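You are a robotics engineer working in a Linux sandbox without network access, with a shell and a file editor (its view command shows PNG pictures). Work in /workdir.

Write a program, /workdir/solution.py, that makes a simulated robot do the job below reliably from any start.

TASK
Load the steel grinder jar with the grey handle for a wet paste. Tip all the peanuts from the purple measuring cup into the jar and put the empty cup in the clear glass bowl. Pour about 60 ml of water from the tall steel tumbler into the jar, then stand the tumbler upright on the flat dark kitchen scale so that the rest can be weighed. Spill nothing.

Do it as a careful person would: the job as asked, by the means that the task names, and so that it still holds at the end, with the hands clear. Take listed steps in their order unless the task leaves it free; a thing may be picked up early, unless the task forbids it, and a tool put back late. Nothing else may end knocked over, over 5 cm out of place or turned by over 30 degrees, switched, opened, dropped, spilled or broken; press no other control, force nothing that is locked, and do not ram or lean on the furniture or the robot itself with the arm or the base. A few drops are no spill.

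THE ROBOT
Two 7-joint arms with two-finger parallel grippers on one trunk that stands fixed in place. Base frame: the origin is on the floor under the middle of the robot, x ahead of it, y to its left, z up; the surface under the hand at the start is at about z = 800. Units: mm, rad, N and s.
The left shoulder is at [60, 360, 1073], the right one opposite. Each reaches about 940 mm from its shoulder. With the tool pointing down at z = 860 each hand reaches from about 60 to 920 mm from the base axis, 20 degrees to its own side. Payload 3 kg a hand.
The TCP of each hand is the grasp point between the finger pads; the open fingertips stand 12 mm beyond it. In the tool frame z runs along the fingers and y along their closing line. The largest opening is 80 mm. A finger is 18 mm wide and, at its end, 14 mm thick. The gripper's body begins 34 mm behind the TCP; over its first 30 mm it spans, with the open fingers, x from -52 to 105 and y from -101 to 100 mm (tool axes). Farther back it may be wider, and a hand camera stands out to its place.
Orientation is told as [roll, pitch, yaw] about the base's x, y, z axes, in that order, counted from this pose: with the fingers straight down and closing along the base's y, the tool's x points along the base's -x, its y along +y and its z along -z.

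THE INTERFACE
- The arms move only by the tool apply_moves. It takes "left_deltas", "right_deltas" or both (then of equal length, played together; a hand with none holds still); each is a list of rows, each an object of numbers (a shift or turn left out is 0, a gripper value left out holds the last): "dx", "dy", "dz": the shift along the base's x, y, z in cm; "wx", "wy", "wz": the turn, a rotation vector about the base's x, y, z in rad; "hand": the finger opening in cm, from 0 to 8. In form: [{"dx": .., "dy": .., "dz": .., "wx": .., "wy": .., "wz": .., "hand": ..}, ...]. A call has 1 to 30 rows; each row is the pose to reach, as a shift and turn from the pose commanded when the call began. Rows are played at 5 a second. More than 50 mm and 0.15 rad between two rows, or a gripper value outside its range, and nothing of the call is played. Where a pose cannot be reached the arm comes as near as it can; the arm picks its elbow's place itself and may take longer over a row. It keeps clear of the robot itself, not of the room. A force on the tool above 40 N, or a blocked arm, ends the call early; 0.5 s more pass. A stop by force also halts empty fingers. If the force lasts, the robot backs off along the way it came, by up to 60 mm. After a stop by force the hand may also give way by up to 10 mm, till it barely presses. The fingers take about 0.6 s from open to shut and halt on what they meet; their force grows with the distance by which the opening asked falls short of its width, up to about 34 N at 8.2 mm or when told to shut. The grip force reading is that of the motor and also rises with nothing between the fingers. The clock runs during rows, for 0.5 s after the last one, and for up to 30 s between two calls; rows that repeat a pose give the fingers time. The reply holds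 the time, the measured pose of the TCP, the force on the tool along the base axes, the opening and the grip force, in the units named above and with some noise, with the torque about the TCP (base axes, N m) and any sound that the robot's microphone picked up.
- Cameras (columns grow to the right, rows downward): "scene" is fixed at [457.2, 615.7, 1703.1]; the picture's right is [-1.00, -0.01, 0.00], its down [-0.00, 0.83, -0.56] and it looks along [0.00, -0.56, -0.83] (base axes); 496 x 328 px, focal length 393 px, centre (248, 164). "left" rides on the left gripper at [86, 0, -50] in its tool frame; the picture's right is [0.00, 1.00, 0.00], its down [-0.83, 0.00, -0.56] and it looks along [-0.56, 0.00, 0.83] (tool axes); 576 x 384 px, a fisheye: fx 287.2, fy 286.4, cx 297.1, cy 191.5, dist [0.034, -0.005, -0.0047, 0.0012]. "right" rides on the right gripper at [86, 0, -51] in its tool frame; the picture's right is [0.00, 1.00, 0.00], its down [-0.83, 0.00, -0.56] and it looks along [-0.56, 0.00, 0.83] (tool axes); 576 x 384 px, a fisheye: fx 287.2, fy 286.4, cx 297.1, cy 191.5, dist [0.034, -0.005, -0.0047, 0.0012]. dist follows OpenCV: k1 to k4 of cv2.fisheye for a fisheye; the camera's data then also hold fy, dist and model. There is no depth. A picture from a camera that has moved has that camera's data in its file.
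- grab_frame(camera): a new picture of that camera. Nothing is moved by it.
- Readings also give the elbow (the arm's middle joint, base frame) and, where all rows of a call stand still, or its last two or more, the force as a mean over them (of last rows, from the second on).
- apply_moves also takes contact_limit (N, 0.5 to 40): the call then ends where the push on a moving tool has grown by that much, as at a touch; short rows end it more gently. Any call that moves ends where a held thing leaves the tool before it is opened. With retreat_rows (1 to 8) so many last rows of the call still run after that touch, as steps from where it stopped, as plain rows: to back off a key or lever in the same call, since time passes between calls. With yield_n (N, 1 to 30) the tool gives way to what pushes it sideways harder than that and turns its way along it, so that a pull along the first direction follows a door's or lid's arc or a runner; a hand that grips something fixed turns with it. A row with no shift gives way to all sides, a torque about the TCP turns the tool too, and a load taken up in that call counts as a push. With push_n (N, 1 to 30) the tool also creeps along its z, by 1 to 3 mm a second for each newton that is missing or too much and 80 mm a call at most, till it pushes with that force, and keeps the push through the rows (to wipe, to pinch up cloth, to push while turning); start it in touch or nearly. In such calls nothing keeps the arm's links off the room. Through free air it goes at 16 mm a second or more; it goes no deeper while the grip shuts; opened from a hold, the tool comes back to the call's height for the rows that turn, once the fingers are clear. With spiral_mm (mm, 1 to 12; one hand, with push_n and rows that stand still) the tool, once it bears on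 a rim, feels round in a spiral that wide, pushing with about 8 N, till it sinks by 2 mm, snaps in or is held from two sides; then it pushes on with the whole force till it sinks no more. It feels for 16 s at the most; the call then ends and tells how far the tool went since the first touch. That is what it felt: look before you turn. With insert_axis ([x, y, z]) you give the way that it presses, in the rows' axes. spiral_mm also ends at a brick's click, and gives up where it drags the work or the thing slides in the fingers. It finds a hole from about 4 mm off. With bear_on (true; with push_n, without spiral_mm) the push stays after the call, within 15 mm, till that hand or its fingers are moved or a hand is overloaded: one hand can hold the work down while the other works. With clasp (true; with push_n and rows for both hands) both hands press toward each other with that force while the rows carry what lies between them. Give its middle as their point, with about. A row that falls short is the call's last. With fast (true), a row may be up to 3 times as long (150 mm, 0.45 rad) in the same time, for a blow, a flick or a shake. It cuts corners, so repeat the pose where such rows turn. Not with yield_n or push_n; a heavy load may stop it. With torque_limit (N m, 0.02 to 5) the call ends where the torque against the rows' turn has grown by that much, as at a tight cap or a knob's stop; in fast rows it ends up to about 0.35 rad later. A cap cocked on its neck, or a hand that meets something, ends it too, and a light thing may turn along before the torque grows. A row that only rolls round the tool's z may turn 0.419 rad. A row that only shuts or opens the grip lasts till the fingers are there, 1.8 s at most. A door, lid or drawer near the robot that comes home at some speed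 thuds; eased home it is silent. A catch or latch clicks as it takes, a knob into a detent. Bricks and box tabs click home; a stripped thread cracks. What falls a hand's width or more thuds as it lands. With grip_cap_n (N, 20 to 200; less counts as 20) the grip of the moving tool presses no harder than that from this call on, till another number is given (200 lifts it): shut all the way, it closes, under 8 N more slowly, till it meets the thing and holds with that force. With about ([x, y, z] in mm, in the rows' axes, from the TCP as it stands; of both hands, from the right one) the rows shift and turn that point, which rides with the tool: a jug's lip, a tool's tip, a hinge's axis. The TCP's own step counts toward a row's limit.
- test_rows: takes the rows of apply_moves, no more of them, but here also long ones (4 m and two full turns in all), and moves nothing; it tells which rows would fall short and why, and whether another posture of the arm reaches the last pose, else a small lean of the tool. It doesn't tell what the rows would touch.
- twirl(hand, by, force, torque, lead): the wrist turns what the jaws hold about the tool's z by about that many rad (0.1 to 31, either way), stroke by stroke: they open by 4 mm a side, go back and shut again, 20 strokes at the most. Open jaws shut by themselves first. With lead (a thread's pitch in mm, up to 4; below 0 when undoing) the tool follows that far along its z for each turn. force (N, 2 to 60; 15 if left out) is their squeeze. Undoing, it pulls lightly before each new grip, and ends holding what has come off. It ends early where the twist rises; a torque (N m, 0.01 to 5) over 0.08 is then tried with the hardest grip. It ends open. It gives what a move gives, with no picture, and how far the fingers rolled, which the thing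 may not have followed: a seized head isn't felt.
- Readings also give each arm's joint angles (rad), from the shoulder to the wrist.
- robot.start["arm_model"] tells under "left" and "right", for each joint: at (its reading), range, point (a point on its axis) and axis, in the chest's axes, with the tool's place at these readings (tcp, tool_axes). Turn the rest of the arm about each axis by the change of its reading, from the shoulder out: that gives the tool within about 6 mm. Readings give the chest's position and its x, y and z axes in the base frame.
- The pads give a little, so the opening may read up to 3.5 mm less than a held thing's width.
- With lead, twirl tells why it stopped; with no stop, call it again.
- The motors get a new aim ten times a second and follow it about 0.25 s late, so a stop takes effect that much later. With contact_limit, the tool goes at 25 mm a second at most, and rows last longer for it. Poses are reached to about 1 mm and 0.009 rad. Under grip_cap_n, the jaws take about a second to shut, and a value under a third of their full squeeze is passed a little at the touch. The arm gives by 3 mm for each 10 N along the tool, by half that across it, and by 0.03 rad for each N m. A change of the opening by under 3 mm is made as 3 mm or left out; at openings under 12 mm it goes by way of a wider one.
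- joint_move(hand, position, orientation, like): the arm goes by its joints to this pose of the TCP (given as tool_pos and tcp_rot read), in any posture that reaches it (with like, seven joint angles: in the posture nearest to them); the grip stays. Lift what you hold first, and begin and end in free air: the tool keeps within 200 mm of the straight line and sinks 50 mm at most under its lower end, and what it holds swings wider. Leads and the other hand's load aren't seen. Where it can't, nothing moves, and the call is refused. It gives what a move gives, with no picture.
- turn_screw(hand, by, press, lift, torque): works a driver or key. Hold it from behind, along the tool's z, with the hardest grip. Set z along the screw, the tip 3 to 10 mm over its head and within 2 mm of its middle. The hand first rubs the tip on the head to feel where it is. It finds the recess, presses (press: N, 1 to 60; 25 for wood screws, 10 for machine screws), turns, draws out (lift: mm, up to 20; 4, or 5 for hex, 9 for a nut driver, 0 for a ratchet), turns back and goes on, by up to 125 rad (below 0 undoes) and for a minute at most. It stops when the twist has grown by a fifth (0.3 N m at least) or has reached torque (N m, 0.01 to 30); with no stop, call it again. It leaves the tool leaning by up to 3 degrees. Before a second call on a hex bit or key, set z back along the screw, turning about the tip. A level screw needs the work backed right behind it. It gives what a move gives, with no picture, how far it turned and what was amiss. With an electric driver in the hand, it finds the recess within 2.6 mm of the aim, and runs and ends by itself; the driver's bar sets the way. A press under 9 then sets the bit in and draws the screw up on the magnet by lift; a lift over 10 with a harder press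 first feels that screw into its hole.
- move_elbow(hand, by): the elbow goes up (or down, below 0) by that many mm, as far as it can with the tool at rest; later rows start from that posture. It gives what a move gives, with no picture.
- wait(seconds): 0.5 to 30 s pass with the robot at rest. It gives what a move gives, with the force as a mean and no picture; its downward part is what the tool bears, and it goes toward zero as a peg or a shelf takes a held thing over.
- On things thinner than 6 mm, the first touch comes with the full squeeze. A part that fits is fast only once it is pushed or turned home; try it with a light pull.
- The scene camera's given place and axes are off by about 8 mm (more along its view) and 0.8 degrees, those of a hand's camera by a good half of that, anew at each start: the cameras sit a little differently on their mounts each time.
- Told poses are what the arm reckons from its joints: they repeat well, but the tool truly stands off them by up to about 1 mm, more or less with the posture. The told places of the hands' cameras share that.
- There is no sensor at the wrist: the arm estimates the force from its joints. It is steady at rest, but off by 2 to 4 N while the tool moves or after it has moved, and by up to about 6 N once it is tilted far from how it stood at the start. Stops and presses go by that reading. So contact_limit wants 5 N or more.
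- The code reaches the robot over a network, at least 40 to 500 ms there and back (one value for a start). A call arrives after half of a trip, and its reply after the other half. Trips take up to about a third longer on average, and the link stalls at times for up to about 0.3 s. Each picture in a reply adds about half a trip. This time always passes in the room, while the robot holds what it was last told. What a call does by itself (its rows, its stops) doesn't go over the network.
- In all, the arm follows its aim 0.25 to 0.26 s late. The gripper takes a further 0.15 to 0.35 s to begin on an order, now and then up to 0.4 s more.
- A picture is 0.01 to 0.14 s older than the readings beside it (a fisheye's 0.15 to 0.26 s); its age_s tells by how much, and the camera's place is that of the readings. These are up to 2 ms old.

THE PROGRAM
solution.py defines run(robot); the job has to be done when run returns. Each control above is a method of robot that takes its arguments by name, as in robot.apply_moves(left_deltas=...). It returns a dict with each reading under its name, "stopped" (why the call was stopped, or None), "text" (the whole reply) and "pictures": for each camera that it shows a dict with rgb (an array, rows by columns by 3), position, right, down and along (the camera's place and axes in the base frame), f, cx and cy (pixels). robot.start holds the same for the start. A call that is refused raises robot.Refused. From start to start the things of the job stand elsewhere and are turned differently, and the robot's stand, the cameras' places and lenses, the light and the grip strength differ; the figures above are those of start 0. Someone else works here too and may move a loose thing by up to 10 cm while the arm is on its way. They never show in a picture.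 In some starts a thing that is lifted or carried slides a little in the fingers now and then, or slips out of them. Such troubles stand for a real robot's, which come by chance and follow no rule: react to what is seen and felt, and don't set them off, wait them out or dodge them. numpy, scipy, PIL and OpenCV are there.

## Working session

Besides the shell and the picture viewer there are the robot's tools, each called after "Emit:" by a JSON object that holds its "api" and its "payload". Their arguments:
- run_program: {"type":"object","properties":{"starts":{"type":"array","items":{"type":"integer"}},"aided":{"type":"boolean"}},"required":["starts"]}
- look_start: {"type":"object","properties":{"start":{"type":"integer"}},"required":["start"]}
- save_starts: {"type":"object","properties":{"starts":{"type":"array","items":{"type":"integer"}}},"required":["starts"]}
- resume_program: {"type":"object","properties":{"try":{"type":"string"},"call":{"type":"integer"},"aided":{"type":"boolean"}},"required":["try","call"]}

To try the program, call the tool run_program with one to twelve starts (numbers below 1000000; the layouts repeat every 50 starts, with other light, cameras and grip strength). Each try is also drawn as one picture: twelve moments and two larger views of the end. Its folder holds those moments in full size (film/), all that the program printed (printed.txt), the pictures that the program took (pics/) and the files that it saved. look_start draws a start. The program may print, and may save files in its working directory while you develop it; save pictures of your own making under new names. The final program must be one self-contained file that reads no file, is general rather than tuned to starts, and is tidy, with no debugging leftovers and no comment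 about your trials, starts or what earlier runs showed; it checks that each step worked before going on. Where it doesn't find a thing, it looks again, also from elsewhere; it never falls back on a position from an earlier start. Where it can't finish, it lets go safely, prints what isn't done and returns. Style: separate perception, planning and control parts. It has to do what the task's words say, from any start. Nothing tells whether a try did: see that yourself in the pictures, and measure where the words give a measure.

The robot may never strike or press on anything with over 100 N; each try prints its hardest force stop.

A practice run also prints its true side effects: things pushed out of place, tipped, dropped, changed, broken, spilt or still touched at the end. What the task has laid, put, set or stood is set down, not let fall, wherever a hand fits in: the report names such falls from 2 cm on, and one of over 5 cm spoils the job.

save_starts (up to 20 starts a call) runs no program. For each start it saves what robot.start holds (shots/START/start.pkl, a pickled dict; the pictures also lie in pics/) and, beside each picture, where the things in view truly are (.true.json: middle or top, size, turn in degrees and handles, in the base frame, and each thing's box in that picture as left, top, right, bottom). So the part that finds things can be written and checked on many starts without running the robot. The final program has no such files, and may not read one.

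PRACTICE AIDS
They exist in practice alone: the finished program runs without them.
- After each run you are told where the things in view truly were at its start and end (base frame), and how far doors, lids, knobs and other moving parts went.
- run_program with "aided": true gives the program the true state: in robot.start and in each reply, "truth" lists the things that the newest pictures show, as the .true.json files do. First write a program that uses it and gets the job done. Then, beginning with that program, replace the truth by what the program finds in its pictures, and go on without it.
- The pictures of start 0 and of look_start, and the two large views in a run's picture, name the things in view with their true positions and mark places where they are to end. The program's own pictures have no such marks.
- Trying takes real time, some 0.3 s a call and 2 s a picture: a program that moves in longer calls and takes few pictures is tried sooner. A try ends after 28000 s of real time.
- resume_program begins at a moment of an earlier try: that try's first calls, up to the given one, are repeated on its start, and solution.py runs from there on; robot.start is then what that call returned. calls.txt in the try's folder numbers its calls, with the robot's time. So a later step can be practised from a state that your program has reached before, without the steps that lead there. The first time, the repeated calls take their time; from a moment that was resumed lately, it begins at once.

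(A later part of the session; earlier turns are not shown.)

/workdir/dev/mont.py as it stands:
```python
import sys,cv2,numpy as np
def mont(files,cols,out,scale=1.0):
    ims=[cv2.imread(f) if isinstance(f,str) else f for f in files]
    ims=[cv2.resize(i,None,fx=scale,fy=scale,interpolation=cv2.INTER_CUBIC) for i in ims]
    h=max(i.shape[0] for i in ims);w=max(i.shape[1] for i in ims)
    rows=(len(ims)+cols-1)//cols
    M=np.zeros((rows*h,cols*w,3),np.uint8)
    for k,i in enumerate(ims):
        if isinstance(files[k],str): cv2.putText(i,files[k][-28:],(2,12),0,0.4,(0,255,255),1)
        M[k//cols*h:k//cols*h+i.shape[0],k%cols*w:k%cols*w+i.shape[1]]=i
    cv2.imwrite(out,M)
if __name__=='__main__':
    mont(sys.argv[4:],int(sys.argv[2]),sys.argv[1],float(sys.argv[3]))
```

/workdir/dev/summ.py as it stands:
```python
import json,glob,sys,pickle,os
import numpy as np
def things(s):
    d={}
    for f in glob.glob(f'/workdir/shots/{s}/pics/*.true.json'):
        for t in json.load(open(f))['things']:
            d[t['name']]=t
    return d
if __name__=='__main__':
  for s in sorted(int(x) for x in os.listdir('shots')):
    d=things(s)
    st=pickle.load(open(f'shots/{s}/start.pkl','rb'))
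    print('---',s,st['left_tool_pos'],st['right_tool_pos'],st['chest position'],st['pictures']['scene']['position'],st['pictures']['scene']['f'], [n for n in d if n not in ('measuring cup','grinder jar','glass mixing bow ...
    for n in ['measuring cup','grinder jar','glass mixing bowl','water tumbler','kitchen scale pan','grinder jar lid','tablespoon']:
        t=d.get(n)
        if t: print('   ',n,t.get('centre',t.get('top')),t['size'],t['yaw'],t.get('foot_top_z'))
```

```bash
cd /workdir && cat src/d_control.py; cat dev/lib.py dev/recm.py dev/tp.py
```

```text
# ======================================================================================
# Control
# ======================================================================================

# Paces, in mm and rad a row
BRISK, STEADY, LIFT, SLOW, CREEP = (42, 0.13), (24, 0.1), (15, 0.08), (9, 0.05), (2, 0.02)
JUMP_HEIGHT = TABLE + 310.0  # the least height of the tool for moves by the joints
GOAL = {"cup": "bowl", "tumbler": "scale"}
TASKS = {"cup": ["tipping the peanuts into the jar", "putting the cup in the bowl"],
         "tumbler": ["pouring the water into the jar", "standing the tumbler on the scale"]}


class Setback(Exception):
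    """A step did not go as planned; the job goes on from what is then seen and felt."""


class Missing(Setback):
    """A thing has to be sought on the whole table."""


class Failure(Exception):
    """The job cannot be finished."""


class Arm:
    """One arm with its gripper, its camera and its latest readings."""

    def __init__(self, robot, side, chain):
        self.robot, self.side, self.chain = robot, side, chain
        self.mount = np.zeros(6)
        self.read(robot.start)
        self.aim = self.pose

    def read(self, reply):
        turn = Rotation.from_euler("xyz", reply[f"{self.side}_tcp_rot"]).as_rotvec()
        self.pose = twist(np.r_[reply[f"{self.side}_tool_pos"], turn]) @ TOOL_DOWN
        self.joints = np.array(reply[f"{self.side}_joint angles"])
        self.width = reply[f"{self.side}_width"]

    def play(self, poses, opening=None, **limits):
        """Play one call; tells whether it ran to its end."""
        rows = []
        for pose in poses:
            move, turn = difference(self.aim, pose)
            rows.append(dict(zip(("dx", "dy", "dz", "wx", "wy", "wz"), np.r_[move / 10, turn].tolist())))
            if opening is not None:
                rows[-1]["hand"] = float(opening) / 10
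        reply = self.robot.apply_moves(**{f"{self.side}_deltas": rows}, **limits)
        self.read(reply)
        move, turn = difference(self.pose, poses[-1])
        arrived = np.linalg.norm(move) < 6 and np.linalg.norm(turn) < 0.05
        self.aim = poses[-1] if arrived and not reply["stopped"] else self.pose
        if not arrived and not reply["stopped"]:
            raise Setback(f"the {self.side} arm fell short of its aim")
        return not reply["stopped"]

    def move(self, poses, pace, opening=None):
        for rows in timed_rows([self.aim, *poses], *pace):
            if not self.play(rows, opening):
                raise Setback(f"the {self.side} arm was stopped")

    def feel(self, pose, pace, limit):
        """Move toward a pose until something is touched; tells whether that happened."""
        return not all(self.play(rows, contact_limit=limit) for rows in timed_rows([self.aim, pose], *pace))

    def set_opening(self, opening):
        self.play([self.aim] * 2, opening)

    def rise(self, height, pace):
        if self.aim[2, 3] < height - 1:
            self.move([shift(z=height - self.aim[2, 3]) @ self.aim], pace)

    def take_posture(self, posture, opening=80.0):
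        """Bring the empty hand to a posture, by way of a height at which it can swing freely."""
        goal = self.chain.forward(posture[None])[0][0]
        high = shift(z=max(0, JUMP_HEIGHT - goal[2, 3])) @ goal
        for pose in straight(goal, high, 12):
            posture = self.chain.step(posture[None], pose[None])[0][0]
        if np.abs(posture - self.joints).max() > 0.02:
            self.rise(JUMP_HEIGHT, BRISK)
            orientation = Rotation.from_matrix((high @ TOOL_DOWN)[:3, :3]).as_euler("xyz")
            self.read(self.robot.joint_move(hand=self.side, position=high[:3, 3].tolist(),
                                            orientation=orientation.tolist(), like=posture.tolist()))
            self.aim = self.pose
            if distance(self.pose, high) > 10:
                raise Setback(f"the {self.side} arm did not reach its posture")
        if distance(self.aim, goal) > 5 or abs(self.width - opening) > 4:
            self.move([goal], BRISK, opening)

    def look(self):
        self.read(self.robot.wait(seconds=0.7))
        picture = self.robot.grab_frame(camera=self.side)["pictures"][self.side]
        return View(picture, self.pose, self.width, self.mount)


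class Job:
    """The steps of the job, with what is known of the things and of the vessel in the hand."""

    def __init__(self, robot):
        chest = shift(*robot.start["chest position"])
        chest[:3, :3] = np.transpose(robot.start["chest axes"])
        self.chains = {side: Chain(robot.start["arm_model"][side], chest) for side in ("right", "left")}
        self.arms = {side: Arm(robot, side, chain) for side, chain in self.chains.items()}
        self.arm = self.arms["left"]  # the one at work; the other rests aside
        self.calibrated = set()
        self.things = {}
        self.steps = {name: [pour_options, goal_options] for name in ("cup", "tumbler")}
        self.name = "cup"  # the vessel whose turn it is
        self.grip = None
        self.first_volume = None

    @property
    def vessel(self):
        return self.arm.aim @ np.linalg.inv(self.grip.pose)

    def carry(self, poses, pace):
        self.arm.move(list(np.array(poses) @ self.grip.pose), pace)

    def change_to(self, side):
        if self.arm.side != side:
            self.arm.take_posture(self.arm.chain.rest)
            self.arm = self.arms[side]

    # ---- looking

    def survey(self):
        """Look over the table with both empty hands, from other places if something is missing."""
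        wanted = [name for name in SURFACE if self.steps.get(name) != []]
        views, found = [], {}
        for offset in ((0, 0), (30, -110), (-70, 110)):
            for side, arm in self.arms.items():
                self.change_to(side)
                first, *others = survey_poses(arm.chain.side, *offset)
                arm.take_posture(arm.chain.solve(first[None])[0][0])
                own = [arm.look()]
                for pose in others:
                    arm.move([pose], BRISK)
                    own.append(arm.look())
                mount = arm.mount if side in self.calibrated else calibrate(own, arm.mount)
                if mount is not None:
                    arm.mount = mount
                    self.calibrated.add(side)
                    views += own
            if len(self.calibrated) == len(self.arms):
                found.update({name: locate(name, views) for name in wanted if found.get(name) is None})
                if all(pose is not None for pose in found.values()):
                    self.things = found
                    return
        raise Failure("did not find the " + ", ".join(name for name in wanted if found.get(name) is None))

    def beside_vessel(self, view):
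        return view.without(self.name, self.vessel) if self.grip else view

    def seek(self, name):
        """Look for a thing from several places around the hand; tells whether it was found."""
        home, views, pose = self.arm.aim, [], None
        for viewpoint in Planner(self.chains, self.things).viewpoints(self.arm.side, self.arm.joints, home):
            self.arm.move([viewpoint], STEADY)
            views.append(self.beside_vessel(self.arm.look()))
            self.arm.move([home], STEADY)
            pose = locate(name, views, self.things[name])
            if pose is not None:
                self.things[name] = pose
                break
        return pose is not None

    def take_stock(self, target):
        """From carrying height, see whether the things and the held vessel are still as planned."""
        view = self.arm.look()
        before = dict(self.things)
        slid = self.grip and self.check_hold(view)
        view = self.beside_vessel(view)
        for name in before:
            if self.grip and name == self.name:
                continue
            pose, gone = confirm(name, view, before[name])
            if name == target and pose is not None:
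                self.things[name] = pose
            elif (gone or name == target) and not self.seek(name) and name == target:
                raise Missing(f"the {name} is not where it was")
        changed = [name for name in before if differ(name, before[name], self.things[name], 14)]
        if changed or slid:
            raise Setback(f"the {changed[0]} has been moved" if changed else f"the {self.name} has slid")

    def check_hold(self, view):
        """Take note of how the vessel sits in the fingers; tells whether it has slid far."""
        expected = view.tool @ np.linalg.inv(self.grip.pose)
        pose = held_pose(self.name, view, expected) if self.holding() else None
        if pose is None:
            raise Setback(f"the {self.name} does not show in the fingers")
        if differ(self.name, expected, pose, 4):
            self.grip = replace(self.grip, pose=np.linalg.inv(pose) @ view.tool)
        return differ(self.name, expected, pose, 8)

    def holding(self):
        return self.grip is not None and self.arm.width > self.grip.width - 12

    # ---- picking up and setting down

    def pick_up(self):
        name = self.name
        pick, only_to_turn = Planner(self.chains, self.things).best_pick(name, self.steps[name])
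        if pick is None:
            raise Failure(f"found no safe way to handle the {name}")
        self.change_to(pick.side)
        arm, grip = self.arm, pick.grip
        arm.take_posture(pick.posture, grip.opening)
        self.take_stock(name)

        def grasp():
            place = self.things[name]
            return standing(*place[:2, 3], heading(place if name == "cup" else pick.vessel)) @ grip.pose

        def aim_anew():
            pose = confirm(name, arm.look().with_fingers(), self.things[name])[0]
            if pose is None:
                raise Setback(f"the {name} is no longer under the hand")
            self.things[name] = pose

        arm.move([shift(z=58) @ grasp()], STEADY)
        aim_anew()
        arm.move([shift(z=42) @ grasp()], SLOW)
        if arm.feel(grasp(), (5, 0.02), 9):
            raise Setback(f"the hand met something on its way down to the {name}")
        arm.set_opening(0)
        if abs(arm.width - grip.width) > 6:
            arm.set_opening(grip.opening)
            raise Setback(f"the fingers did not close on the {name}")
        self.grip = replace(grip, pours=not only_to_turn)
        self.carry([raised(self.vessel)], LIFT)

    def set_down(self, path):
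        """Lower the vessel along a path until it touches, let go, and look at it from above."""
        end = path[-1]
        self.carry([*path[:3], shift(z=45) @ end], STEADY)
        if self.check_hold(self.arm.look()):
            raise Setback(f"the {self.name} has slid")
        self.carry([shift(z=12) @ end], SLOW)
        for _ in range(3):
            self.arm.feel(shift(z=-5) @ end @ self.grip.pose, CREEP, 5)
            if self.vessel[2, 3] < end[2, 3] + 5:
                break
        self.let_go()
        self.things[self.name] = end
        return self.arm.look()

    def let_go(self):
        opening, self.grip = self.grip.opening, None
        self.arm.set_opening(opening)
        self.arm.rise(self.arm.aim[2, 3] + 100, LIFT)

    def put_back(self, planner):
        """Stand the vessel on the table again, turned so that it can be taken in a better way."""
        own = self.things[self.name] @ turn_z(np.arange(0, 360, 15 if self.name == "tumbler" else 360) * DEG)
        places, costs = planner.regrasp_places(self.name, self.steps[self.name])
        options = set_down_options(self.name, self.grip, self.things, np.concatenate([places, own]),
                                   np.r_[costs, np.full(len(own), 50.0)])
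        route = planner.route(self.arm.side, self.arm.joints, self.vessel, self.grip, options, 0.3)
        if route is None:
            raise Failure(f"found no place to stand the {self.name}")
        self.carry(route.transit, STEADY)
        self.take_stock(None)
        self.set_down(route.path)

    def put_away(self, route):
        goal = GOAL[self.name]
        planned = self.things[goal]
        self.take_stock(goal)
        path = shift(*difference(planned, self.things[goal])[0]) @ route.path
        view = self.set_down(path)
        if self.name == "cup":
            there = cup_shows_in(view, self.things[goal])
        else:
            pose = held_pose(self.name, view, path[-1])
            there = pose is not None and distance(pose, path[-1]) < 20
        if not there:
            raise Failure(f"the {self.name} does not show in its place")
        del self.things[self.name]

    # ---- pouring

    def tilt(self, way, start, end, pace):
        tilts = np.linspace(start, end, 2 + int(abs(end - start) / (4 * DEG)))
        self.carry(pour_poses(self.name, self.things["jar"], way, tilts), pace)

    def check_before_flow(self):
        view = self.arm.look()
        if self.check_hold(view):
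            raise Setback(f"the {self.name} has slid")
        if confirm("jar", self.beside_vessel(view), self.things["jar"])[1]:
            raise Setback("the jar is no longer under the lip")

    def pour_peanuts(self, way):
        safe, full = 45 * DEG, FULL_TILT["cup"]
        self.tilt(way, 0, safe, LIFT)
        self.check_before_flow()
        self.tilt(way, safe, full, (8, 2.8 * DEG))
        for _ in range(3):
            if not peanuts_show(self.arm.look(), self.vessel):
                break
            self.carry(pour_poses("cup", self.things["jar"], way, full - np.tile([14, 0], 3) * DEG), BRISK)
        self.tilt(way, full, 0, STEADY)
        view = self.arm.look()
        self.check_hold(view)
        if peanuts_show(view, self.vessel):
            raise Setback("there are still peanuts in the cup")

    def water_left(self):
        for _ in range(3):
            view = self.arm.look()
            measured = measure_water(view, self.vessel)
            if measured:
                self.grip = replace(self.grip, pose=np.linalg.inv(measured[0]) @ view.tool)
                return measured[1]
            self.arm.rise(self.arm.aim[2, 3] + 12, SLOW)
        raise Setback("the water's level does not show")

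    def pour_water(self, way):
        """Tilt to where the tumbler holds just what is to stay in it, measure, and top up."""
        volume = self.water_left()
        if self.first_volume is None:
            self.first_volume = volume
        rest = max(self.first_volume - DOSE, water_kept(FULL_TILT["tumbler"]) + 1)
        end = tilt_that_keeps(rest)
        for _ in range(4):
            if volume < rest + 6:
                break
            safe = max(tilt_that_keeps(volume) - 7 * DEG, 0)
            self.tilt(way, 0, safe, (12, 4 * DEG))
            self.check_before_flow()
            self.tilt(way, safe, end, (4, 0.8 * DEG))
            self.arm.play([self.arm.aim] * 14)
            self.tilt(way, end, 0, (12, 4 * DEG))
            volume = self.water_left()
            end = min(end + tilt_that_keeps(rest) - tilt_that_keeps(volume), FULL_TILT["tumbler"])
        print(f"Poured {self.first_volume - volume:.0f} ml of water.")
        if self.first_volume - volume < DOSE - 10:
            raise Failure("too little water came out")

    # ---- the whole job

    def advance(self):
        """Do the next thing that the vessel needs."""
        steps = self.steps[self.name]
        if not self.things:
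            return self.survey()
        if not self.grip:
            return self.pick_up()
        planner = Planner(self.chains, self.things)
        route = self.grip.pours and planner.route(self.arm.side, self.arm.joints, self.vessel, self.grip,
                                                  steps[0](self.name, self.grip, self.things), 0.3)
        if not route:
            return self.put_back(planner)
        self.carry(route.transit, STEADY)
        if steps[0] is goal_options:
            self.put_away(route)
            return steps.pop(0)
        self.take_stock("jar")
        (self.pour_peanuts if self.name == "cup" else self.pour_water)(route.way)
        steps.pop(0)
        return self.carry([raised(self.vessel)], STEADY)

    def recover(self, setback):
        """Come back to carrying height, with the vessel upright if it is still held."""
        if self.grip and not self.holding():
            print(f"The {self.name} has slipped out of the fingers.")
            self.grip = None
        if self.grip:
            self.carry(righting(self.name, self.vessel), LIFT)
            if isinstance(setback, Missing):
                self.put_back(Planner(self.chains, self.things))
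        self.arm.rise(CARRY_HEIGHT + (0 if self.grip else 40), LIFT)
        if isinstance(setback, Missing):
            self.things = {}

    def work(self):
        setback = None
        for _ in range(40):
            if not self.steps["cup"]:
                self.name = "tumbler"
            if not self.steps[self.name]:
                return
            try:
                if setback:
                    self.recover(setback)
                setback = None
                self.advance()
            except (Setback, self.arm.robot.Refused) as error:
                print(f"Trying anew: {error}.")
                setback = error
        raise Failure("too many setbacks")

    def finish(self):
        """Stand down whatever is still held, and take the hand clear."""
        if self.holding():
            try:
                self.carry(righting(self.name, self.vessel), LIFT)
                self.put_back(Planner(self.chains, self.things))
            except (Setback, Failure):
                if self.grip:
                    place = standing(*self.things[self.name][:2, 3], heading(self.vessel))
                    self.carry([raised(place)], STEADY)
                    self.arm.feel(shift(z=-10) @ place @ self.grip.pose, (5, 0.02), 6)
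                    self.let_go()
        self.arm.take_posture(self.arm.chain.rest)


def run(robot):
    job = Job(robot)
    try:
        job.work()
    except Failure as error:
        print(f"Stopping: {error}.")
    finally:
        try:
            job.finish()
        except (Setback, robot.Refused) as error:
            print(f"Could not take the hand clear: {error}.")
    undone = [task for name, tasks in TASKS.items() for task in tasks[len(tasks) - len(job.steps[name]):]]
    print("Not done: " + "; ".join(undone) + "." if undone else "The job is done.")
import sys,pickle,time,glob,json,os
sys.path.insert(0,'/workdir/dev')
os.environ['OMP_NUM_THREADS']='1';os.environ['OPENBLAS_NUM_THREADS']='1'
for f in sorted(glob.glob('/workdir/src/[a-d]_*.py')): exec(compile(open(f).read(),f,'exec'))
np.set_printoptions(precision=2,suppress=True,linewidth=200)
import summ
from mont import mont
def truth_things(d):
    T={}
    if 'measuring cup' in d: t=d['measuring cup'];T['cup']=standing(*t['centre'][:2],(t['yaw']+180)*DEG)@shift(35.7)
    if 'grinder jar' in d: t=d['grinder jar'];T['jar']=standing(*t['centre'][:2],(t['yaw']+180)*DEG)@shift(-23)
    if 'glass mixing bowl' in d: T['bowl']=standing(*d['glass mixing bowl']['centre'][:2])
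    if 'water tumbler' in d: T['tumbler']=standing(*d['water tumbler']['centre'][:2])
    if 'kitchen scale pan' in d: t=d['kitchen scale pan'];T['scale']=standing(*t['top'][:2],(t['yaw']+90)*DEG)@shift(-18)
    return T
def layout(s): return truth_things(summ.things(s))
def mkchains(s=0):
    st=pickle.load(open(f'/workdir/shots/{s}/start.pkl','rb'))
    return {k:Chain(v,shift(0,0,1073)) for k,v in st['arm_model'].items()}
def oldrec(run):
    "snaps.pkl of the early runs as records"
    out=[];TR={}
    for t,c,r in pickle.load(open(f'/workdir/runs/{run}/snaps.pkl','rb')):
        if c=='scene': continue
        p=r['pictures'][c];TR.update({x['name']:x for x in r['truth']})
        st=pickle.load(open('/workdir/shots/0/start.pkl','rb'))
        def cp(p): return twist(np.r_[p['position'],Rotation.from_matrix(np.transpose([p[k] for k in('right','down','along')])).as_rotvec()])
        tool0=twist(np.r_[st[c+'_tool_pos'],Rotation.from_euler('xyz',st[c+'_tcp_rot']).as_rotvec()])@TOOL_DOWN
        w=80 if t in('s','pre','at') else (70.5 if '007' in run else 35)
        out.append(dict(tag=t,side=c,picture=p,tool=cp(p)@np.linalg.inv(cp(st['pictures'][c]))@tool0,width=w,truth=dict(TR)))
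    return out
def rec(run):
    f=f'/workdir/runs/{run}/rec.pkl'
    return pickle.load(open(f,'rb')) if os.path.exists(f) else oldrec(run)
def mkview(r,m=np.zeros(6)): return View(r['picture'],r['tool'],r['width'],m)
def mounts(run,R,redo=False):
    f=f'/tmp/mount_{run}.pkl'
    if redo or not os.path.exists(f):
        M={}
        for side in('left','right'):
            V=[mkview(r) for r in R if r['side']==side and (r['tag']=='s' or ('start0' in run and run<'009' and r['tag'] in('pre',)))][:4]
            if V: M[side]=calibrate(V,np.zeros(6))
        pickle.dump(M,open(f,'wb'))
    return pickle.load(open(f,'rb'))
import sys;sys.path.insert(0,'/workdir/dev')
import pickle,cv2,numpy as np
from mont import mont
I=[]
for a in sys.argv[3:]:
    d,_,sel=a.partition(':');R=pickle.load(open('/workdir/runs/'+d+'/rec.pkl','rb'))
    for i in (eval('np.r_[%s]'%sel.replace('~',':')) if sel else range(len(R))):
        r=R[i];im=np.ascontiguousarray(r['picture']['rgb'][...,::-1]);cv2.putText(im,'%d %s'%(i,r['tag']),(60,25),0,.7,(0,255,255),2);I.append(im)
mont(I,int(sys.argv[1]),'/tmp/m1.png',float(sys.argv[2]))
from lib import *
C=mkchains()
def desc(pk):
    g=pk.grip.pose;return '%s L%.0f lean%.0f yaw%.0f c%.1f'%(pk.side,-g[0,3],np.arccos(-g[2,2])/DEG,heading(g@leaning(0))/DEG,pk.cost)
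def sim(T):
    T=dict(T);out=[]
    for name in ('cup','tumbler'):
        steps=[pour_options,goal_options]
        for att in range(4):
            P=Planner(C,T);pk,turn=P.best_pick(name,steps)
            if pk is None: out.append('NOPICK');break
            out.append('| '+desc(pk));q=pk.posture;st=raised(pk.vessel)
            while steps and not turn:
                r=P.route(pk.side,q,st,pk.grip,P.options(steps[0],name,pk.grip),0.3)
                if not r: break
                out.append(('pour%s'%(r.way/[DEG,DEG,1]).round() if steps[0] is pour_options else 'goal')+'%.1f'%r.cost);q=r.posture;st=r.path[0];steps=steps[1:]
            if not steps: break
            r=P.route(pk.side,q,st,pk.grip,set_down_options(name,pk.grip,T,*P.regrasp_places(name,steps)),0.3)
            if not r: out.append('NOTABLE');break
            T[name]=r.way;out.append('table%.1f'%r.cost)
        else: out.append('LOOP')
        if name=='cup': T['cup']=T['bowl']
    return ' '.join(out)
def randlay(rng):
    L=[layout(s) for s in range(20)]
    while True:
        base=L[rng.integers(20)]['scale'];T={'scale':base}
        for n in ('jar','bowl','tumbler','cup'):
            l=L[rng.integers(20)];p=l[n][:2,3]-l['scale'][:2,3]+base[:2,3]+rng.uniform(-20,20,2)
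            T[n]=standing(*p,rng.uniform(0,6.28))
        if rng.random()<.5:
            n=rng.choice(['jar','bowl','tumbler','cup']);a=rng.uniform(0,6.28);T[n]=shift(*(rng.uniform(40,100)*np.array([np.cos(a),np.sin(a)])))@T[n]
        if min(T[n][0,3]-r for n,r in(('cup',30),('tumbler',36),('bowl',60)))<base[0,3]-140: continue
        ok=all(np.linalg.norm(apply(T[a],SURFACE[a])[:,None,:2]-apply(T[b],SURFACE[b])[None,:,:2],axis=-1).min()>25 and distance(T[a],T[b])>90 for a,b in combinations(T,2))
        if ok: return T
if __name__=='__main__':
  for s in range(int(sys.argv[1]),int(sys.argv[2])):
    T=layout(s) if s<20 else randlay(np.random.default_rng(s));t0=time.time()
    print(s,sim(T),'%.0fs'%(time.time()-t0),flush=True)
```

```bash
cd /workdir && grep -v -E "confirm|take_posture|survey" runs/010_start3/log.txt | cut -c1-220 | head -70; cat runs/010_start3/printed.txt | uniq -c
```

```text
  14.7 calibrate [] [-1.73  0.92 -3.57  0.   -0.    0.  ] () 
  33.6 calibrate [] [-0.52  5.77 -3.34 -0.   -0.   -0.  ] () 
  33.6 locate ['jar'] <772.8 139.0 800.0 yaw 36.0 tilt 0.0> ((jar, locate, 0.86)) 
  33.6 locate ['tumbler'] <428.0 91.3 800.0 yaw -0.0 tilt 0.0> ((tumbler, locate, 0.81)) 
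  33.6 locate ['bowl'] <428.6 -422.1 800.0 yaw -0.0 tilt 0.0> ((bowl, locate, 0.82)) 
  33.6 locate ['cup'] <543.0 -46.8 800.0 yaw 158.4 tilt 0.0> ((cup, locate, 0.64)) 
  33.6 locate ['scale'] <455.0 300.0 800.0 yaw -0.0 tilt 0.0> ((scale, locate, 0.85)) 
  33.6 best_pick ['cup'] (Pick left 0.4 <543.0 -46.8 800.0 yaw 158.4 tilt 0.0> Grip L-0 lean5 [0.69 0.4  0.   1.78 0.03 1.05 0.3 ], True) () 
  58.8 PIC 6 ['take_stock', 'pick_up'] ([576.0, -60.0, 817.0], -22.0, 0)
  60.8   pick_up l [542.3, -46.9, 884.3] w 80.1 F [0.4, -0.2, 1.8] q [0.65 0.52 0.05 1.83 0.   0.88 0.32] 
  62.0 PIC 7 ['aim_anew', 'pick_up'] ([576.0, -60.0, 817.0], -22.0, 0)
  63.7   pick_up l [543.2, -46.2, 868.4] w 80.1 F [1.2, -0.1, 1.9] q [0.65 0.55 0.05 1.83 0.   0.85 0.32] 
  66.5   feel<pick_up l [543.3, -46.3, 826.8] w 80.1 F [0.1, -0.4, 0.6] q [0.68 0.62 0.02 1.82 0.02 0.78 0.3 ] 
  68.4   set_opening<pick_up l [543.2, -46.3, 826.7] w 57.1 F [0.2, -0.4, 0.6] q [0.68 0.62 0.02 1.82 0.02 0.78 0.3 ] 
  71.4   pick_up l [543.0, -45.8, 966.1] w 57.1 F [0.2, 0.5, 0.0] q [0.67 0.4  0.03 1.78 0.02 1.04 0.31] 
  71.4 route ['left'] Route 5.7 <592.5 -30.1 800.0 yaw 58.6 tilt 0.0> [ 0.45  0.45  0.23  1.72 -0.22  1.   -1.34] () 
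  80.4   put_back l [593.3, -29.7, 966.9] w 57.1 F [0.5, -0.1, 0.6] q [ 0.44  0.46  0.24  1.72 -0.23  1.   -1.33] 
  81.6 PIC 8 ['take_stock', 'put_back'] ([574.0, -60.0, 957.0], -122.0, 0)
  81.6 held_pose ['cup'] None ((0.30, 0.71), (0.59, 0.58)) 
  83.1   recover l [593.2, -29.7, 966.9] w 57.1 F [0.5, -0.2, 0.6] q [ 0.44  0.46  0.24  1.72 -0.23  1.   -1.33] 
  83.1 route ['left'] Route 5.5 <592.5 -30.1 800.0 yaw 58.6 tilt 0.0> [ 0.44  0.46  0.24  1.72 -0.23  1.   -1.33] () 
  88.7   put_back l [593.2, -29.6, 966.9] w 57.1 F [0.7, -0.2, 0.8] q [ 0.44  0.46  0.24  1.72 -0.23  1.   -1.33] 
  90.0 PIC 9 ['take_stock', 'put_back'] ([574.0, -60.0, 957.0], -122.0, 0)
  90.0 held_pose ['cup'] None ((0.31, 0.70), (0.59, 0.60)) 
  91.5   recover l [593.2, -29.6, 966.9] w 57.1 F [0.6, -0.2, 0.8] q [ 0.44  0.46  0.24  1.72 -0.23  1.   -1.33] 
  91.5 route ['left'] Route 5.5 <592.5 -30.1 800.0 yaw 58.6 tilt 0.0> [ 0.44  0.46  0.24  1.72 -0.23  1.   -1.33] () 
  97.5   put_back l [593.2, -29.6, 966.9] w 57.1 F [0.5, -0.4, 0.7] q [ 0.44  0.46  0.24  1.72 -0.23  1.   -1.33] 
  98.8 PIC 10 ['take_stock', 'put_back'] ([574.0, -60.0, 957.0], -122.0, 0)
  98.8 held_pose ['cup'] None ((0.30, 0.68), (0.58, 0.59)) 
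 100.3   recover l [593.2, -29.6, 966.9] w 57.1 F [0.6, -0.3, 0.5] q [ 0.44  0.46  0.24  1.72 -0.23  1.   -1.33] 
 100.3 route ['left'] Route 5.5 <592.5 -30.1 800.0 yaw 58.6 tilt 0.0> [ 0.44  0.46  0.24  1.72 -0.23  1.   -1.33] () 
 106.4   put_back l [593.2, -29.7, 966.9] w 57.1 F [0.5, -0.3, 0.7] q [ 0.44  0.46  0.24  1.72 -0.23  1.   -1.33] 
 107.7 PIC 11 ['take_stock', 'put_back'] ([574.0, -60.0, 957.0], -122.0, 0)
 107.7 held_pose ['cup'] None ((0.31, 0.70), (0.57, 0.60)) 
 109.1   recover l [593.2, -29.7, 966.9] w 57.1 F [0.5, -0.2, 0.7] q [ 0.44  0.46  0.24  1.72 -0.23  1.   -1.33] 
 109.1 route ['left'] Route 5.5 <592.5 -30.1 800.0 yaw 58.6 tilt 0.0> [ 0.44  0.46  0.24  1.72 -0.23  1.   -1.33] () 
 114.8   put_back l [593.2, -29.7, 966.9] w 57.1 F [0.4, -0.2, 0.6] q [ 0.44  0.46  0.24  1.72 -0.23  1.   -1.33] 
 116.1 PIC 12 ['take_stock', 'put_back'] ([574.0, -60.0, 957.0], -122.0, 0)
 116.1 held_pose ['cup'] None ((0.31, 0.70), (0.59, 0.61)) 
 117.5   recover l [593.2, -29.7, 966.9] w 57.1 F [0.4, -0.2, 0.8] q [ 0.44  0.46  0.24  1.72 -0.23  1.   -1.33] 
 117.5 route ['left'] Route 5.5 <592.5 -30.1 800.0 yaw 58.6 tilt 0.0> [ 0.44  0.46  0.24  1.72 -0.23  1.   -1.33] () 
 123.0   put_back l [593.2, -29.6, 966.9] w 57.1 F [0.3, -0.3, 0.6] q [ 0.44  0.46  0.24  1.72 -0.23  1.   -1.33] 
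 124.2 PIC 13 ['take_stock', 'put_back'] ([574.0, -60.0, 957.0], -122.0, 0)
 124.2 held_pose ['cup'] None ((0.30, 0.68), (0.58, 0.61)) 
 125.7   recover l [593.2, -29.7, 966.9] w 57.1 F [0.5, -0.4, 0.8] q [ 0.44  0.46  0.24  1.72 -0.23  1.   -1.33] 
 125.7 route ['left'] Route 5.5 <592.5 -30.1 800.0 yaw 58.6 tilt 0.0> [ 0.44  0.46  0.24  1.72 -0.23  1.   -1.33] () 
 131.8   put_back l [593.2, -29.7, 966.9] w 57.1 F [0.4, -0.2, 0.8] q [ 0.44  0.46  0.24  1.72 -0.23  1.   -1.33] 
 133.0 PIC 14 ['take_stock', 'put_back'] ([574.0, -60.0, 958.0], -122.0, 0)
 133.0 held_pose ['cup'] None ((0.31, 0.67), (0.58, 0.59)) 
 134.4   recover l [593.2, -29.7, 966.9] w 57.1 F [0.5, -0.3, 0.6] q [ 0.44  0.46  0.24  1.72 -0.23  1.   -1.33] 
 134.4 route ['left'] Route 5.5 <592.5 -30.1 800.0 yaw 58.6 tilt 0.0> [ 0.44  0.46  0.24  1.72 -0.23  1.   -1.33] () 
 140.0   put_back l [593.2, -29.7, 966.9] w 57.1 F [0.5, -0.2, 0.7] q [ 0.44  0.46  0.24  1.72 -0.23  1.   -1.33] 
 141.2 PIC 15 ['take_stock', 'put_back'] ([574.0, -60.0, 958.0], -122.0, 0)
 141.2 held_pose ['cup'] None ((0.30, 0.58), (0.57, 0.60)) 
 142.7   recover l [593.2, -29.7, 966.9] w 57.1 F [0.4, 0.1, 0.7] q [ 0.44  0.46  0.24  1.72 -0.23  1.   -1.33] 
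 142.7 route ['left'] Route 5.5 <592.5 -30.1 800.0 yaw 58.6 tilt 0.0> [ 0.44  0.46  0.24  1.72 -0.23  1.   -1.33] () 
 148.1   put_back l [593.2, -29.6, 966.9] w 57.1 F [0.4, -0.1, 0.8] q [ 0.44  0.46  0.24  1.72 -0.23  1.   -1.33] 
 149.4 PIC 16 ['take_stock', 'put_back'] ([574.0, -60.0, 958.0], -122.0, 0)
 149.4 held_pose ['cup'] None ((0.31, 0.67), (0.57, 0.42)) 
 150.9   recover l [593.2, -29.7, 966.9] w 57.1 F [0.2, -0.1, 0.7] q [ 0.44  0.46  0.24  1.72 -0.23  1.   -1.33] 
 150.9 route ['left'] Route 5.5 <592.5 -30.1 800.0 yaw 58.6 tilt 0.0> [ 0.44  0.46  0.24  1.72 -0.23  1.   -1.33] () 
 156.6   put_back l [593.2, -29.7, 966.9] w 57.1 F [0.4, 0.0, 0.7] q [ 0.44  0.46  0.24  1.72 -0.23  1.   -1.33] 
 157.9 PIC 17 ['take_stock', 'put_back'] ([574.0, -60.0, 958.0], -122.0, 0)
 157.9 held_pose ['cup'] None ((0.31, 0.73), (0.57, 0.42)) 
 159.3   recover l [593.2, -29.7, 966.9] w 57.1 F [0.4, 0.2, 0.8] q [ 0.44  0.46  0.24  1.72 -0.23  1.   -1.33] 
 159.3 route ['left'] Route 5.5 <592.5 -30.1 800.0 yaw 58.6 tilt 0.0> [ 0.44  0.46  0.24  1.72 -0.23  1.   -1.33] () 
 164.7   put_back l [593.2, -29.6, 966.9] w 57.1 F [0.3, -0.1, 0.9] q [ 0.44  0.46  0.24  1.72 -0.23  1.   -1.33] 
 165.9 PIC 18 ['take_stock', 'put_back'] ([574.0, -60.0, 958.0], -122.0, 0)
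 165.9 held_pose ['cup'] None ((0.30, 0.69), (0.57, 0.38)) 
 167.3   recover l [593.2, -29.6, 966.9] w 57.1 F [0.4, -0.1, 0.6] q [ 0.44  0.46  0.24  1.72 -0.23  1.   -1.33] 
     17 Trying anew: the cup does not show in the fingers.
      1 Trying anew: the cup has slid.
      5 Trying anew: the left arm fell short of its aim.
      1 Poured 60 ml of water.
      1 The job is done.
```

```bash
cd /workdir && grep -v -E "confirm|take_posture|survey" runs/010_start3/log.txt | cut -c1-260 | sed -n '95,200p'; python3 dev/recm.py 3 0.9 010_start3:7,8,16,24,25,26
```

```text
 208.2   recover l [593.2, -29.6, 966.9] w 57.1 F [0.3, 0.0, 0.9] q [ 0.44  0.46  0.24  1.72 -0.23  1.   -1.33] 
 208.2 route ['left'] Route 5.5 <592.5 -30.1 800.0 yaw 58.6 tilt 0.0> [ 0.44  0.46  0.24  1.72 -0.23  1.   -1.33] () 
 213.9   put_back l [593.2, -29.7, 966.9] w 57.1 F [0.3, 0.1, 0.7] q [ 0.44  0.46  0.24  1.72 -0.23  1.   -1.33] 
 215.2 PIC 24 ['take_stock', 'put_back'] ([574.0, -60.0, 958.0], -122.0, 0)
 215.2 held_pose ['cup'] None ((0.29, 0.60), (0.57, 0.42)) 
 216.6   recover l [593.2, -29.7, 966.9] w 57.1 F [0.3, 0.0, 0.9] q [ 0.44  0.46  0.24  1.72 -0.23  1.   -1.33] 
 216.6 route ['left'] Route 5.5 <592.5 -30.1 800.0 yaw 58.6 tilt 0.0> [ 0.44  0.46  0.24  1.72 -0.23  1.   -1.33] () 
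 222.1   put_back l [593.2, -29.7, 966.9] w 57.1 F [0.4, 0.2, 1.0] q [ 0.44  0.46  0.24  1.72 -0.23  1.   -1.33] 
 223.4 PIC 25 ['take_stock', 'put_back'] ([574.0, -60.0, 958.0], -122.0, 0)
 223.4 held_pose ['cup'] <595.1 -30.1 939.8 yaw 57.9 tilt 2.3> ((0.53, 0.77)) rel <0.6 -1.9 -0.1 yaw -0.5 tilt 2.4>
 225.4   set_down<put_back l [592.9, -29.7, 871.7] w 57.1 F [0.0, 0.5, 1.1] q [ 0.47  0.6   0.19  1.76 -0.27  0.82 -1.3 ] 
 226.7 PIC 26 ['set_down', 'put_back'] ([574.0, -60.0, 863.0], -122.0, 1)
 226.7 held_pose ['cup'] <594.1 -30.3 844.8 yaw 58.0 tilt 3.7> ((0.55, 0.72)) rel <-0.0 -1.4 0.0 yaw -0.4 tilt 3.7>
 228.7   set_down<put_back l [592.7, -29.8, 838.5] w 57.1 F [0.3, -0.9, 1.1] q [ 0.48  0.66  0.18  1.75 -0.29  0.77 -1.28] 
 231.2   feel<set_down<put_back l [593.3, -30.0, 826.2] w 57.1 F [0.9, -0.9, 1.9] q [ 0.48  0.68  0.18  1.75 -0.29  0.75 -1.28] stopped in row 10 (left hand): the force on the tool changed by as much as was asked; the commanded pose now lies on the row's line,
 232.6   set_opening<let_go<set_down<put_back l [593.3, -30.0, 826.2] w 79.0 F [1.1, -0.8, 1.8] q [ 0.48  0.68  0.18  1.75 -0.29  0.75 -1.28] 
 235.0   rise<let_go<set_down<put_back l [592.5, -29.5, 926.1] w 79.0 F [1.0, 0.2, 1.0] q [ 0.45  0.51  0.22  1.75 -0.25  0.92 -1.32] 
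 236.2 PIC 27 ['set_down', 'put_back'] ([575.0, -60.0, 817.0], -122.0, 0)
 236.2 best_pick ['cup'] (Pick left 5.5 <592.5 -30.1 800.0 yaw 58.6 tilt 0.0> Grip L76 lean35 [ 0.97  0.6  -0.1   1.5  -0.54  1.31 -1.02], False) () 
 245.6 PIC 28 ['take_stock', 'pick_up'] ([575.0, -60.0, 817.0], -122.0, 0)
 247.6   pick_up l [551.9, -95.7, 887.9] w 52.9 F [1.1, -0.8, 3.5] q [ 0.93  0.71 -0.05  1.52 -0.59  1.19 -0.93] 
 248.8 PIC 29 ['aim_anew', 'pick_up'] ([575.0, -60.0, 817.0], -122.0, 0)
 250.4   pick_up l [552.5, -96.4, 871.9] w 52.9 F [1.4, -0.3, 3.2] q [ 0.93  0.74 -0.05  1.52 -0.59  1.18 -0.92] 
 253.2   feel<pick_up l [552.4, -96.3, 830.4] w 52.9 F [1.0, -1.0, 2.5] q [ 0.95  0.81 -0.08  1.51 -0.58  1.12 -0.9 ] 
 255.1   set_opening<pick_up l [552.4, -96.3, 830.4] w 31.1 F [0.9, -0.9, 2.4] q [ 0.95  0.81 -0.08  1.51 -0.58  1.12 -0.9 ] 
 258.1   pick_up l [552.7, -96.1, 969.3] w 30.5 F [2.0, 0.2, 1.5] q [ 0.94  0.6  -0.06  1.49 -0.56  1.31 -1.01] 
 258.1 route ['left'] Route 1.5 [90. 40.  0.] [ 0.67  0.66 -0.14  1.45 -0.62  1.04 -1.38] () 
 261.4    l [723.2, 43.2, 970.3] w 30.2 F [1.2, -0.6, 1.3] q [ 0.66  0.65 -0.12  1.46 -0.63  1.04 -1.38] 
 262.7 PIC 30 ['take_stock'] ([751.0, 77.0, 956.0], -130.0, 5)
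 262.7 held_pose ['cup'] <772.5 101.0 936.1 yaw 50.6 tilt 4.8> ((0.96, 0.96)) rel <-0.6 -0.6 -4.3 yaw 0.8 tilt 5.0>
 266.4   tilt<pour_peanuts l [717.9, 64.0, 999.0] w 30.2 F [0.5, 0.2, -0.8] q [ 0.29  0.42  0.14  1.87 -0.12  0.37 -1.6 ] 
 267.7 PIC 31 ['check_before_flow', 'pour_peanuts'] ([747.0, 80.0, 968.0], -140.0, 44)
 267.7 held_pose ['cup'] <770.0 86.8 937.6 yaw 59.4 tilt 44.7> ((0.96, 0.90)) rel <0.9 0.4 -0.2 yaw 0.1 tilt -0.1>
 274.4   tilt<pour_peanuts l [717.3, 168.3, 992.6] w 29.7 F [1.9, -1.1, -1.4] q [-1.05  1.39  1.45  2.03  0.83  0.23 -2.91] 
 275.7 PIC 32 ['pour_peanuts'] ([747.0, 141.0, 966.0], 148.0, 118)
 275.7 peanuts_show [] False (0) 
 281.1   tilt<pour_peanuts l [717.9, 43.7, 946.2] w 29.7 F [1.5, -0.7, 2.4] q [ 0.76  0.68 -0.23  1.51 -0.68  0.98 -1.31] 
 282.4 PIC 33 ['pour_peanuts'] ([747.0, 80.0, 935.0], -130.0, 4)
 282.4 held_pose ['cup'] <770.1 104.7 918.1 yaw 50.9 tilt 1.3> ((0.93, 0.85)) rel <2.2 1.3 -0.2 yaw 1.1 tilt 1.1>
 282.4 peanuts_show [] False (0) 
 283.8    l [717.2, 43.7, 967.3] w 29.7 F [0.2, 0.3, 1.1] q [ 0.75  0.65 -0.22  1.5  -0.67  1.01 -1.33] 
 283.8 route ['left'] Route 2.6 <434.2 -442.8 816.0 yaw -75.0 tilt 26.0> [ 0.54  0.85  0.66  1.53 -0.75  0.27 -2.94] () 
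 289.6    l [415.2, -367.4, 968.0] w 28.3 F [1.3, -0.4, -0.2] q [ 0.53  0.87  0.69  1.53 -0.79  0.28 -2.92] 
 290.9 PIC 34 ['take_stock', 'put_away'] ([431.0, -414.0, 958.0], 106.0, 13)
 290.9 held_pose ['cup'] <435.6 -443.2 931.3 yaw -74.8 tilt 9.2> ((1.00, 0.69)) rel <0.2 2.1 -9.1 yaw 0.2 tilt 9.5>
 292.9   recover l [414.5, -367.8, 963.2] w 28.3 F [0.8, -1.3, -1.1] q [ 0.58  0.86  0.56  1.56 -0.89  0.02 -2.79] 
 292.9 route ['left'] Route 2.5 <431.2 -443.5 817.5 yaw -90.0 tilt 30.0> [ 0.27  1.11  1.    1.53 -0.84  0.23 -3.35] () 
 294.6    l [430.6, -360.7, 963.3] w 28.3 F [0.4, -0.4, -0.5] q [ 0.27  1.12  1.01  1.53 -0.85  0.23 -3.35] 
 295.9 PIC 35 ['take_stock', 'put_away'] ([433.0, -411.0, 962.0], 91.0, 14)
 295.9 held_pose ['cup'] <430.6 -443.6 939.4 yaw -89.9 tilt 0.4> ((1.00, 0.67)) rel <-0.5 0.1 -0.4 yaw 0.1 tilt 0.5>
 298.9   set_down<put_away l [429.4, -388.1, 924.3] w 28.0 F [0.9, -0.2, 1.2] q [ 0.63  1.18  0.89  1.   -0.74  0.96 -3.4 ] 
 300.1 PIC 36 ['set_down', 'put_away'] ([433.0, -431.0, 899.0], 91.0, 28)
 300.1 held_pose ['cup'] <430.4 -451.1 864.7 yaw -89.2 tilt 27.8> ((1.00, 0.58), (0.99, 0.78)) rel <1.0 1.0 3.3 yaw 0.9 tilt -2.2>
 302.1   set_down<put_away l [429.2, -388.2, 891.7] w 28.0 F [0.4, -1.1, -0.3] q [ 0.67  1.24  0.86  0.92 -0.74  0.99 -3.43] 
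 304.3   feel<set_down<put_away l [429.5, -387.5, 881.5] w 28.0 F [0.5, -1.4, 0.5] q [ 0.67  1.25  0.85  0.92 -0.74  0.98 -3.43] stopped in row 8 (left hand): the force on the tool changed by as much as was asked; the commanded pose now lies on the row's line,
 305.7   set_opening<let_go<set_down<put_away l [429.8, -387.5, 881.5] w 53.2 F [0.5, -1.4, 0.5] q [ 0.67  1.25  0.85  0.92 -0.74  0.98 -3.43] 
 308.1   rise<let_go<set_down<put_away l [429.4, -388.4, 981.9] w 53.2 F [0.4, -0.4, 0.1] q [ 0.68  1.14  0.89  0.86 -0.69  1.13 -3.45] 
 309.4 PIC 37 ['set_down', 'put_away'] ([432.0, -410.0, 823.0], 97.0, 2)
 309.4 cup_shows_in [] True () 
 309.4 best_pick ['tumbler'] (Pick left 2.1 <428.0 91.3 800.0 yaw 165.0 tilt 0.0> Grip L2 lean33 [0.54 0.12 0.02 2.01 0.16 1.57 0.25], False) () 
 312.6 best_pick ['tumbler'] (Pick left 2.1 <428.0 91.3 800.0 yaw 165.0 tilt 0.0> Grip L2 lean33 [0.54 0.12 0.02 2.01 0.16 1.57 0.25], False) () 
 314.9 best_pick ['tumbler'] (Pick left 2.1 <428.0 91.3 800.0 yaw 165.0 tilt 0.0> Grip L2 lean33 [0.54 0.12 0.02 2.01 0.16 1.57 0.25], False) () 
 317.1 best_pick ['tumbler'] (Pick left 2.1 <428.0 91.3 800.0 yaw 165.0 tilt 0.0> Grip L2 lean33 [0.54 0.12 0.02 2.01 0.16 1.57 0.25], False) () 
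 319.3 best_pick ['tumbler'] (Pick left 2.1 <428.0 91.3 800.0 yaw 165.0 tilt 0.0> Grip L2 lean33 [0.54 0.12 0.02 2.01 0.16 1.57 0.25], False) () 
 321.5 best_pick ['tumbler'] (Pick left 2.1 <428.0 91.3 800.0 yaw 165.0 tilt 0.0> Grip L2 lean33 [0.54 0.12 0.02 2.01 0.16 1.57 0.25], False) () 
 332.9 PIC 38 ['take_stock', 'pick_up'] ([427.0, 92.0, 848.0], -24.0, 0)
 334.9   pick_up l [429.7, 91.2, 941.2] w 80.1 F [0.7, -1.5, 0.7] q [0.55 0.23 0.01 2.09 0.16 1.38 0.23] 
 336.1 PIC 39 ['aim_anew', 'pick_up'] ([427.0, 92.0, 848.0], -24.0, 0)
 337.7   pick_up l [429.6, 91.5, 924.3] w 80.1 F [0.1, -0.1, 0.9] q [0.55 0.25 0.01 2.1  0.16 1.34 0.22] 
 340.5   feel<pick_up l [430.2, 91.3, 883.5] w 80.1 F [0.3, 0.2, 1.6] q [0.55 0.33 0.02 2.12 0.17 1.25 0.21] 
 342.4   set_opening<pick_up l [430.3, 91.2, 883.1] w 70.0 F [-0.2, -0.3, 1.4] q [0.55 0.33 0.02 2.12 0.17 1.25 0.21] 
 345.4   pick_up l [430.0, 90.9, 1023.2] w 70.0 F [0.1, 0.7, -1.7] q [0.53 0.12 0.02 2.01 0.16 1.56 0.25] 
 345.4 route ['left'] Route 1.7 [255.   0.   8.] [ 0.21  0.78 -0.21  1.09  0.72  1.47  1.21] () 
 350.6    l [785.3, 194.1, 1023.5] w 69.2 F [0.6, 0.0, -1.9] q [ 0.2   0.77 -0.18  1.09  0.69  1.46  1.22] 
 351.8 PIC 40 ['take_stock'] ([784.0, 189.0, 988.0], 63.0, 0)
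 351.8 held_pose ['tumbler'] <783.3 189.1 941.4 yaw -105.2 tilt 0.2> ((0.76, 1.00)) rel <3.2 -0.6 1.3 yaw 0.0 tilt 0.0>
 353.3 PIC 41 ['water_left', 'pour_water'] ([784.0, 189.0, 988.0], 63.0, 0)
 353.3 measure_water [] (<783.2 189.8 941.3 yaw -105.0 tilt 0.5>, 158.07) ((0.76, 1.00), 1.00, (0.76, 1.00), 1.00) 
 357.8   tilt<pour_water l [785.4, 191.2, 980.0] w 69.2 F [0.3, -0.3, -1.0] q [ 0.61  0.77 -0.48  1.26  0.09  1.17  1.52] 
 359.1 PIC 42 ['check_before_flow', 'pour_water'] ([792.0, 213.0, 952.0], 57.0, 47)
 359.1 held_pose ['tumbler'] <800.3 244.4 921.2 yaw -105.0 tilt 47.6> ((0.76, 1.00)) rel <0.7 0.6 1.0 yaw 0.0 tilt 0.0>
 364.6   tilt<pour_water l [783.6, 183.6, 971.4] w 69.2 F [0.8, -0.6, -0.1] q [ 0.77  0.86 -0.62  1.24 -0.09  1.17  1.66] 
 368.0   pour_water l [783.7, 183.6, 971.4] w 69.2 F [0.7, -0.5, 0.0] q [ 0.77  0.86 -0.62  1.24 -0.09  1.17  1.66] 
 372.4   tilt<pour_water l [786.6, 194.9, 1007.3] w 68.9 F [0.7, -0.3, -2.2] q [ 0.19  0.79 -0.18  1.1   0.7   1.44  1.2 ] 
 373.7 PIC 43 ['water_left', 'pour_water'] ([785.0, 189.0, 972.0], 60.0, 0)
 373.7 measure_water [] (<784.5 189.0 925.7 yaw -105.0 tilt 0.3>, 107.67) ((0.79, 1.00), 0.99, (0.79, 1.00), 0.99) 
 378.4   tilt<pour_water l [784.9, 188.0, 975.8] w 68.9 F [1.9, -0.9, -0.1] q [ 0.68  0.81 -0.54  1.25 -0.02  1.16  1.6 ] 
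 379.6 PIC 44 ['check_before_flow', 'pour_water'] ([792.0, 213.0, 951.0], 50.0, 56)
 379.6 held_pose ['tumbler'] <801.2 249.5 925.3 yaw -105.1 tilt 56.4> ((0.77, 1.00)) rel <0.1 0.2 0.7 yaw 0.0 tilt 0.0>
 383.5   tilt<pour_water l [783.6, 183.2, 971.6] w 68.9 F [1.0, -0.4, 0.3] q [ 0.78  0.88 -0.64  1.23 -0.11  1.19  1.67] 
 386.9   pour_water l [783.5, 183.0, 971.5] w 68.9 F [0.6, -0.7, 0.2] q [ 0.78  0.88 -0.64  1.23 -0.11  1.19  1.67] 
 391.3   tilt<pour_water l [787.2, 196.5, 1007.0] w 68.9 F [1.6, -0.6, -2.2] q [ 0.19  0.79 -0.18  1.11  0.7   1.43  1.19] 
 392.6 PIC 45 ['water_left', 'pour_water'] ([786.0, 190.0, 972.0], 60.0, 1)
 392.6 measure_water [] (<785.1 190.1 925.9 yaw -105.0 tilt -0.1>, 98.29) ((0.78, 1.00), 1.00, (0.78, 1.00), 1.00) 
 394.3    l [786.1, 195.8, 1021.1] w 68.9 F [0.4, -1.4, -2.1] q [ 0.19  0.77 -0.18  1.1   0.7   1.45  1.2 ] 
 394.3 route ['left'] Route 0.2 <473.0 300.0 818.0 yaw -135.0 tilt 0.0> [ 0.22 -0.07 -0.25  2.27  0.37  1.39  0.59] () 
 398.2    l [477.8, 304.3, 1021.2] w 68.9 F [2.2, -0.6, -2.3] q [ 0.19 -0.08 -0.23  2.28  0.38  1.38  0.59] 
 399.4 PIC 46 ['take_stock', 'put_away'] ([474.0, 299.0, 986.0], 30.0, 1)
 399.4 held_pose ['tumbler'] <473.8 300.1 939.0 yaw -134.9 tilt 0.3> ((0.77, 1.00)) rel <-0.7 -0.2 -0.8 yaw 0.0 tilt 0.0>
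 401.4   set_down<put_away l [480.7, 304.0, 944.0] w 68.9 F [0.6, -1.8, -1.3] q [ 0.19  0.06 -0.22  2.33  0.43  1.21  0.5 ] 
 402.7 PIC 47 ['set_down', 'put_away'] ([477.0, 299.0, 909.0], 30.0, 1)
 402.7 held_pose ['tumbler'] <476.5 299.6 862.1 yaw -134.9 tilt 0.3> ((0.80, 1.00)) rel <-0.3 0.0 -0.8 yaw -0.0 tilt -0.0>
 404.6   set_down<put_away l [480.6, 304.0, 911.0] w 68.9 F [0.8, 0.5, -1.1] q [ 0.19  0.12 -0.21  2.35  0.46  1.15  0.46] 
 406.9   feel<set_down<put_away l [480.9, 304.3, 901.4] w 68.9 F [0.3, 0.0, 0.5] q [ 0.19  0.14 -0.21  2.35  0.47  1.13  0.44] stopped in row 8 (left hand): the force on the tool changed by as much as was asked; the commanded pose now lies on the row's line, a
 408.1   set_opening<let_go<set_down<put_away l [480.9, 304.3, 901.4] w 79.8 F [0.4, 0.1, 0.6] q [ 0.19  0.14 -0.21  2.35  0.47  1.13  0.45] 
 410.5   rise<let_go<set_down<put_away l [480.7, 304.2, 1000.7] w 79.8 F [0.7, -0.9, -1.2] q [ 0.18 -0.04 -0.21  2.29  0.39  1.34  0.57] 
```

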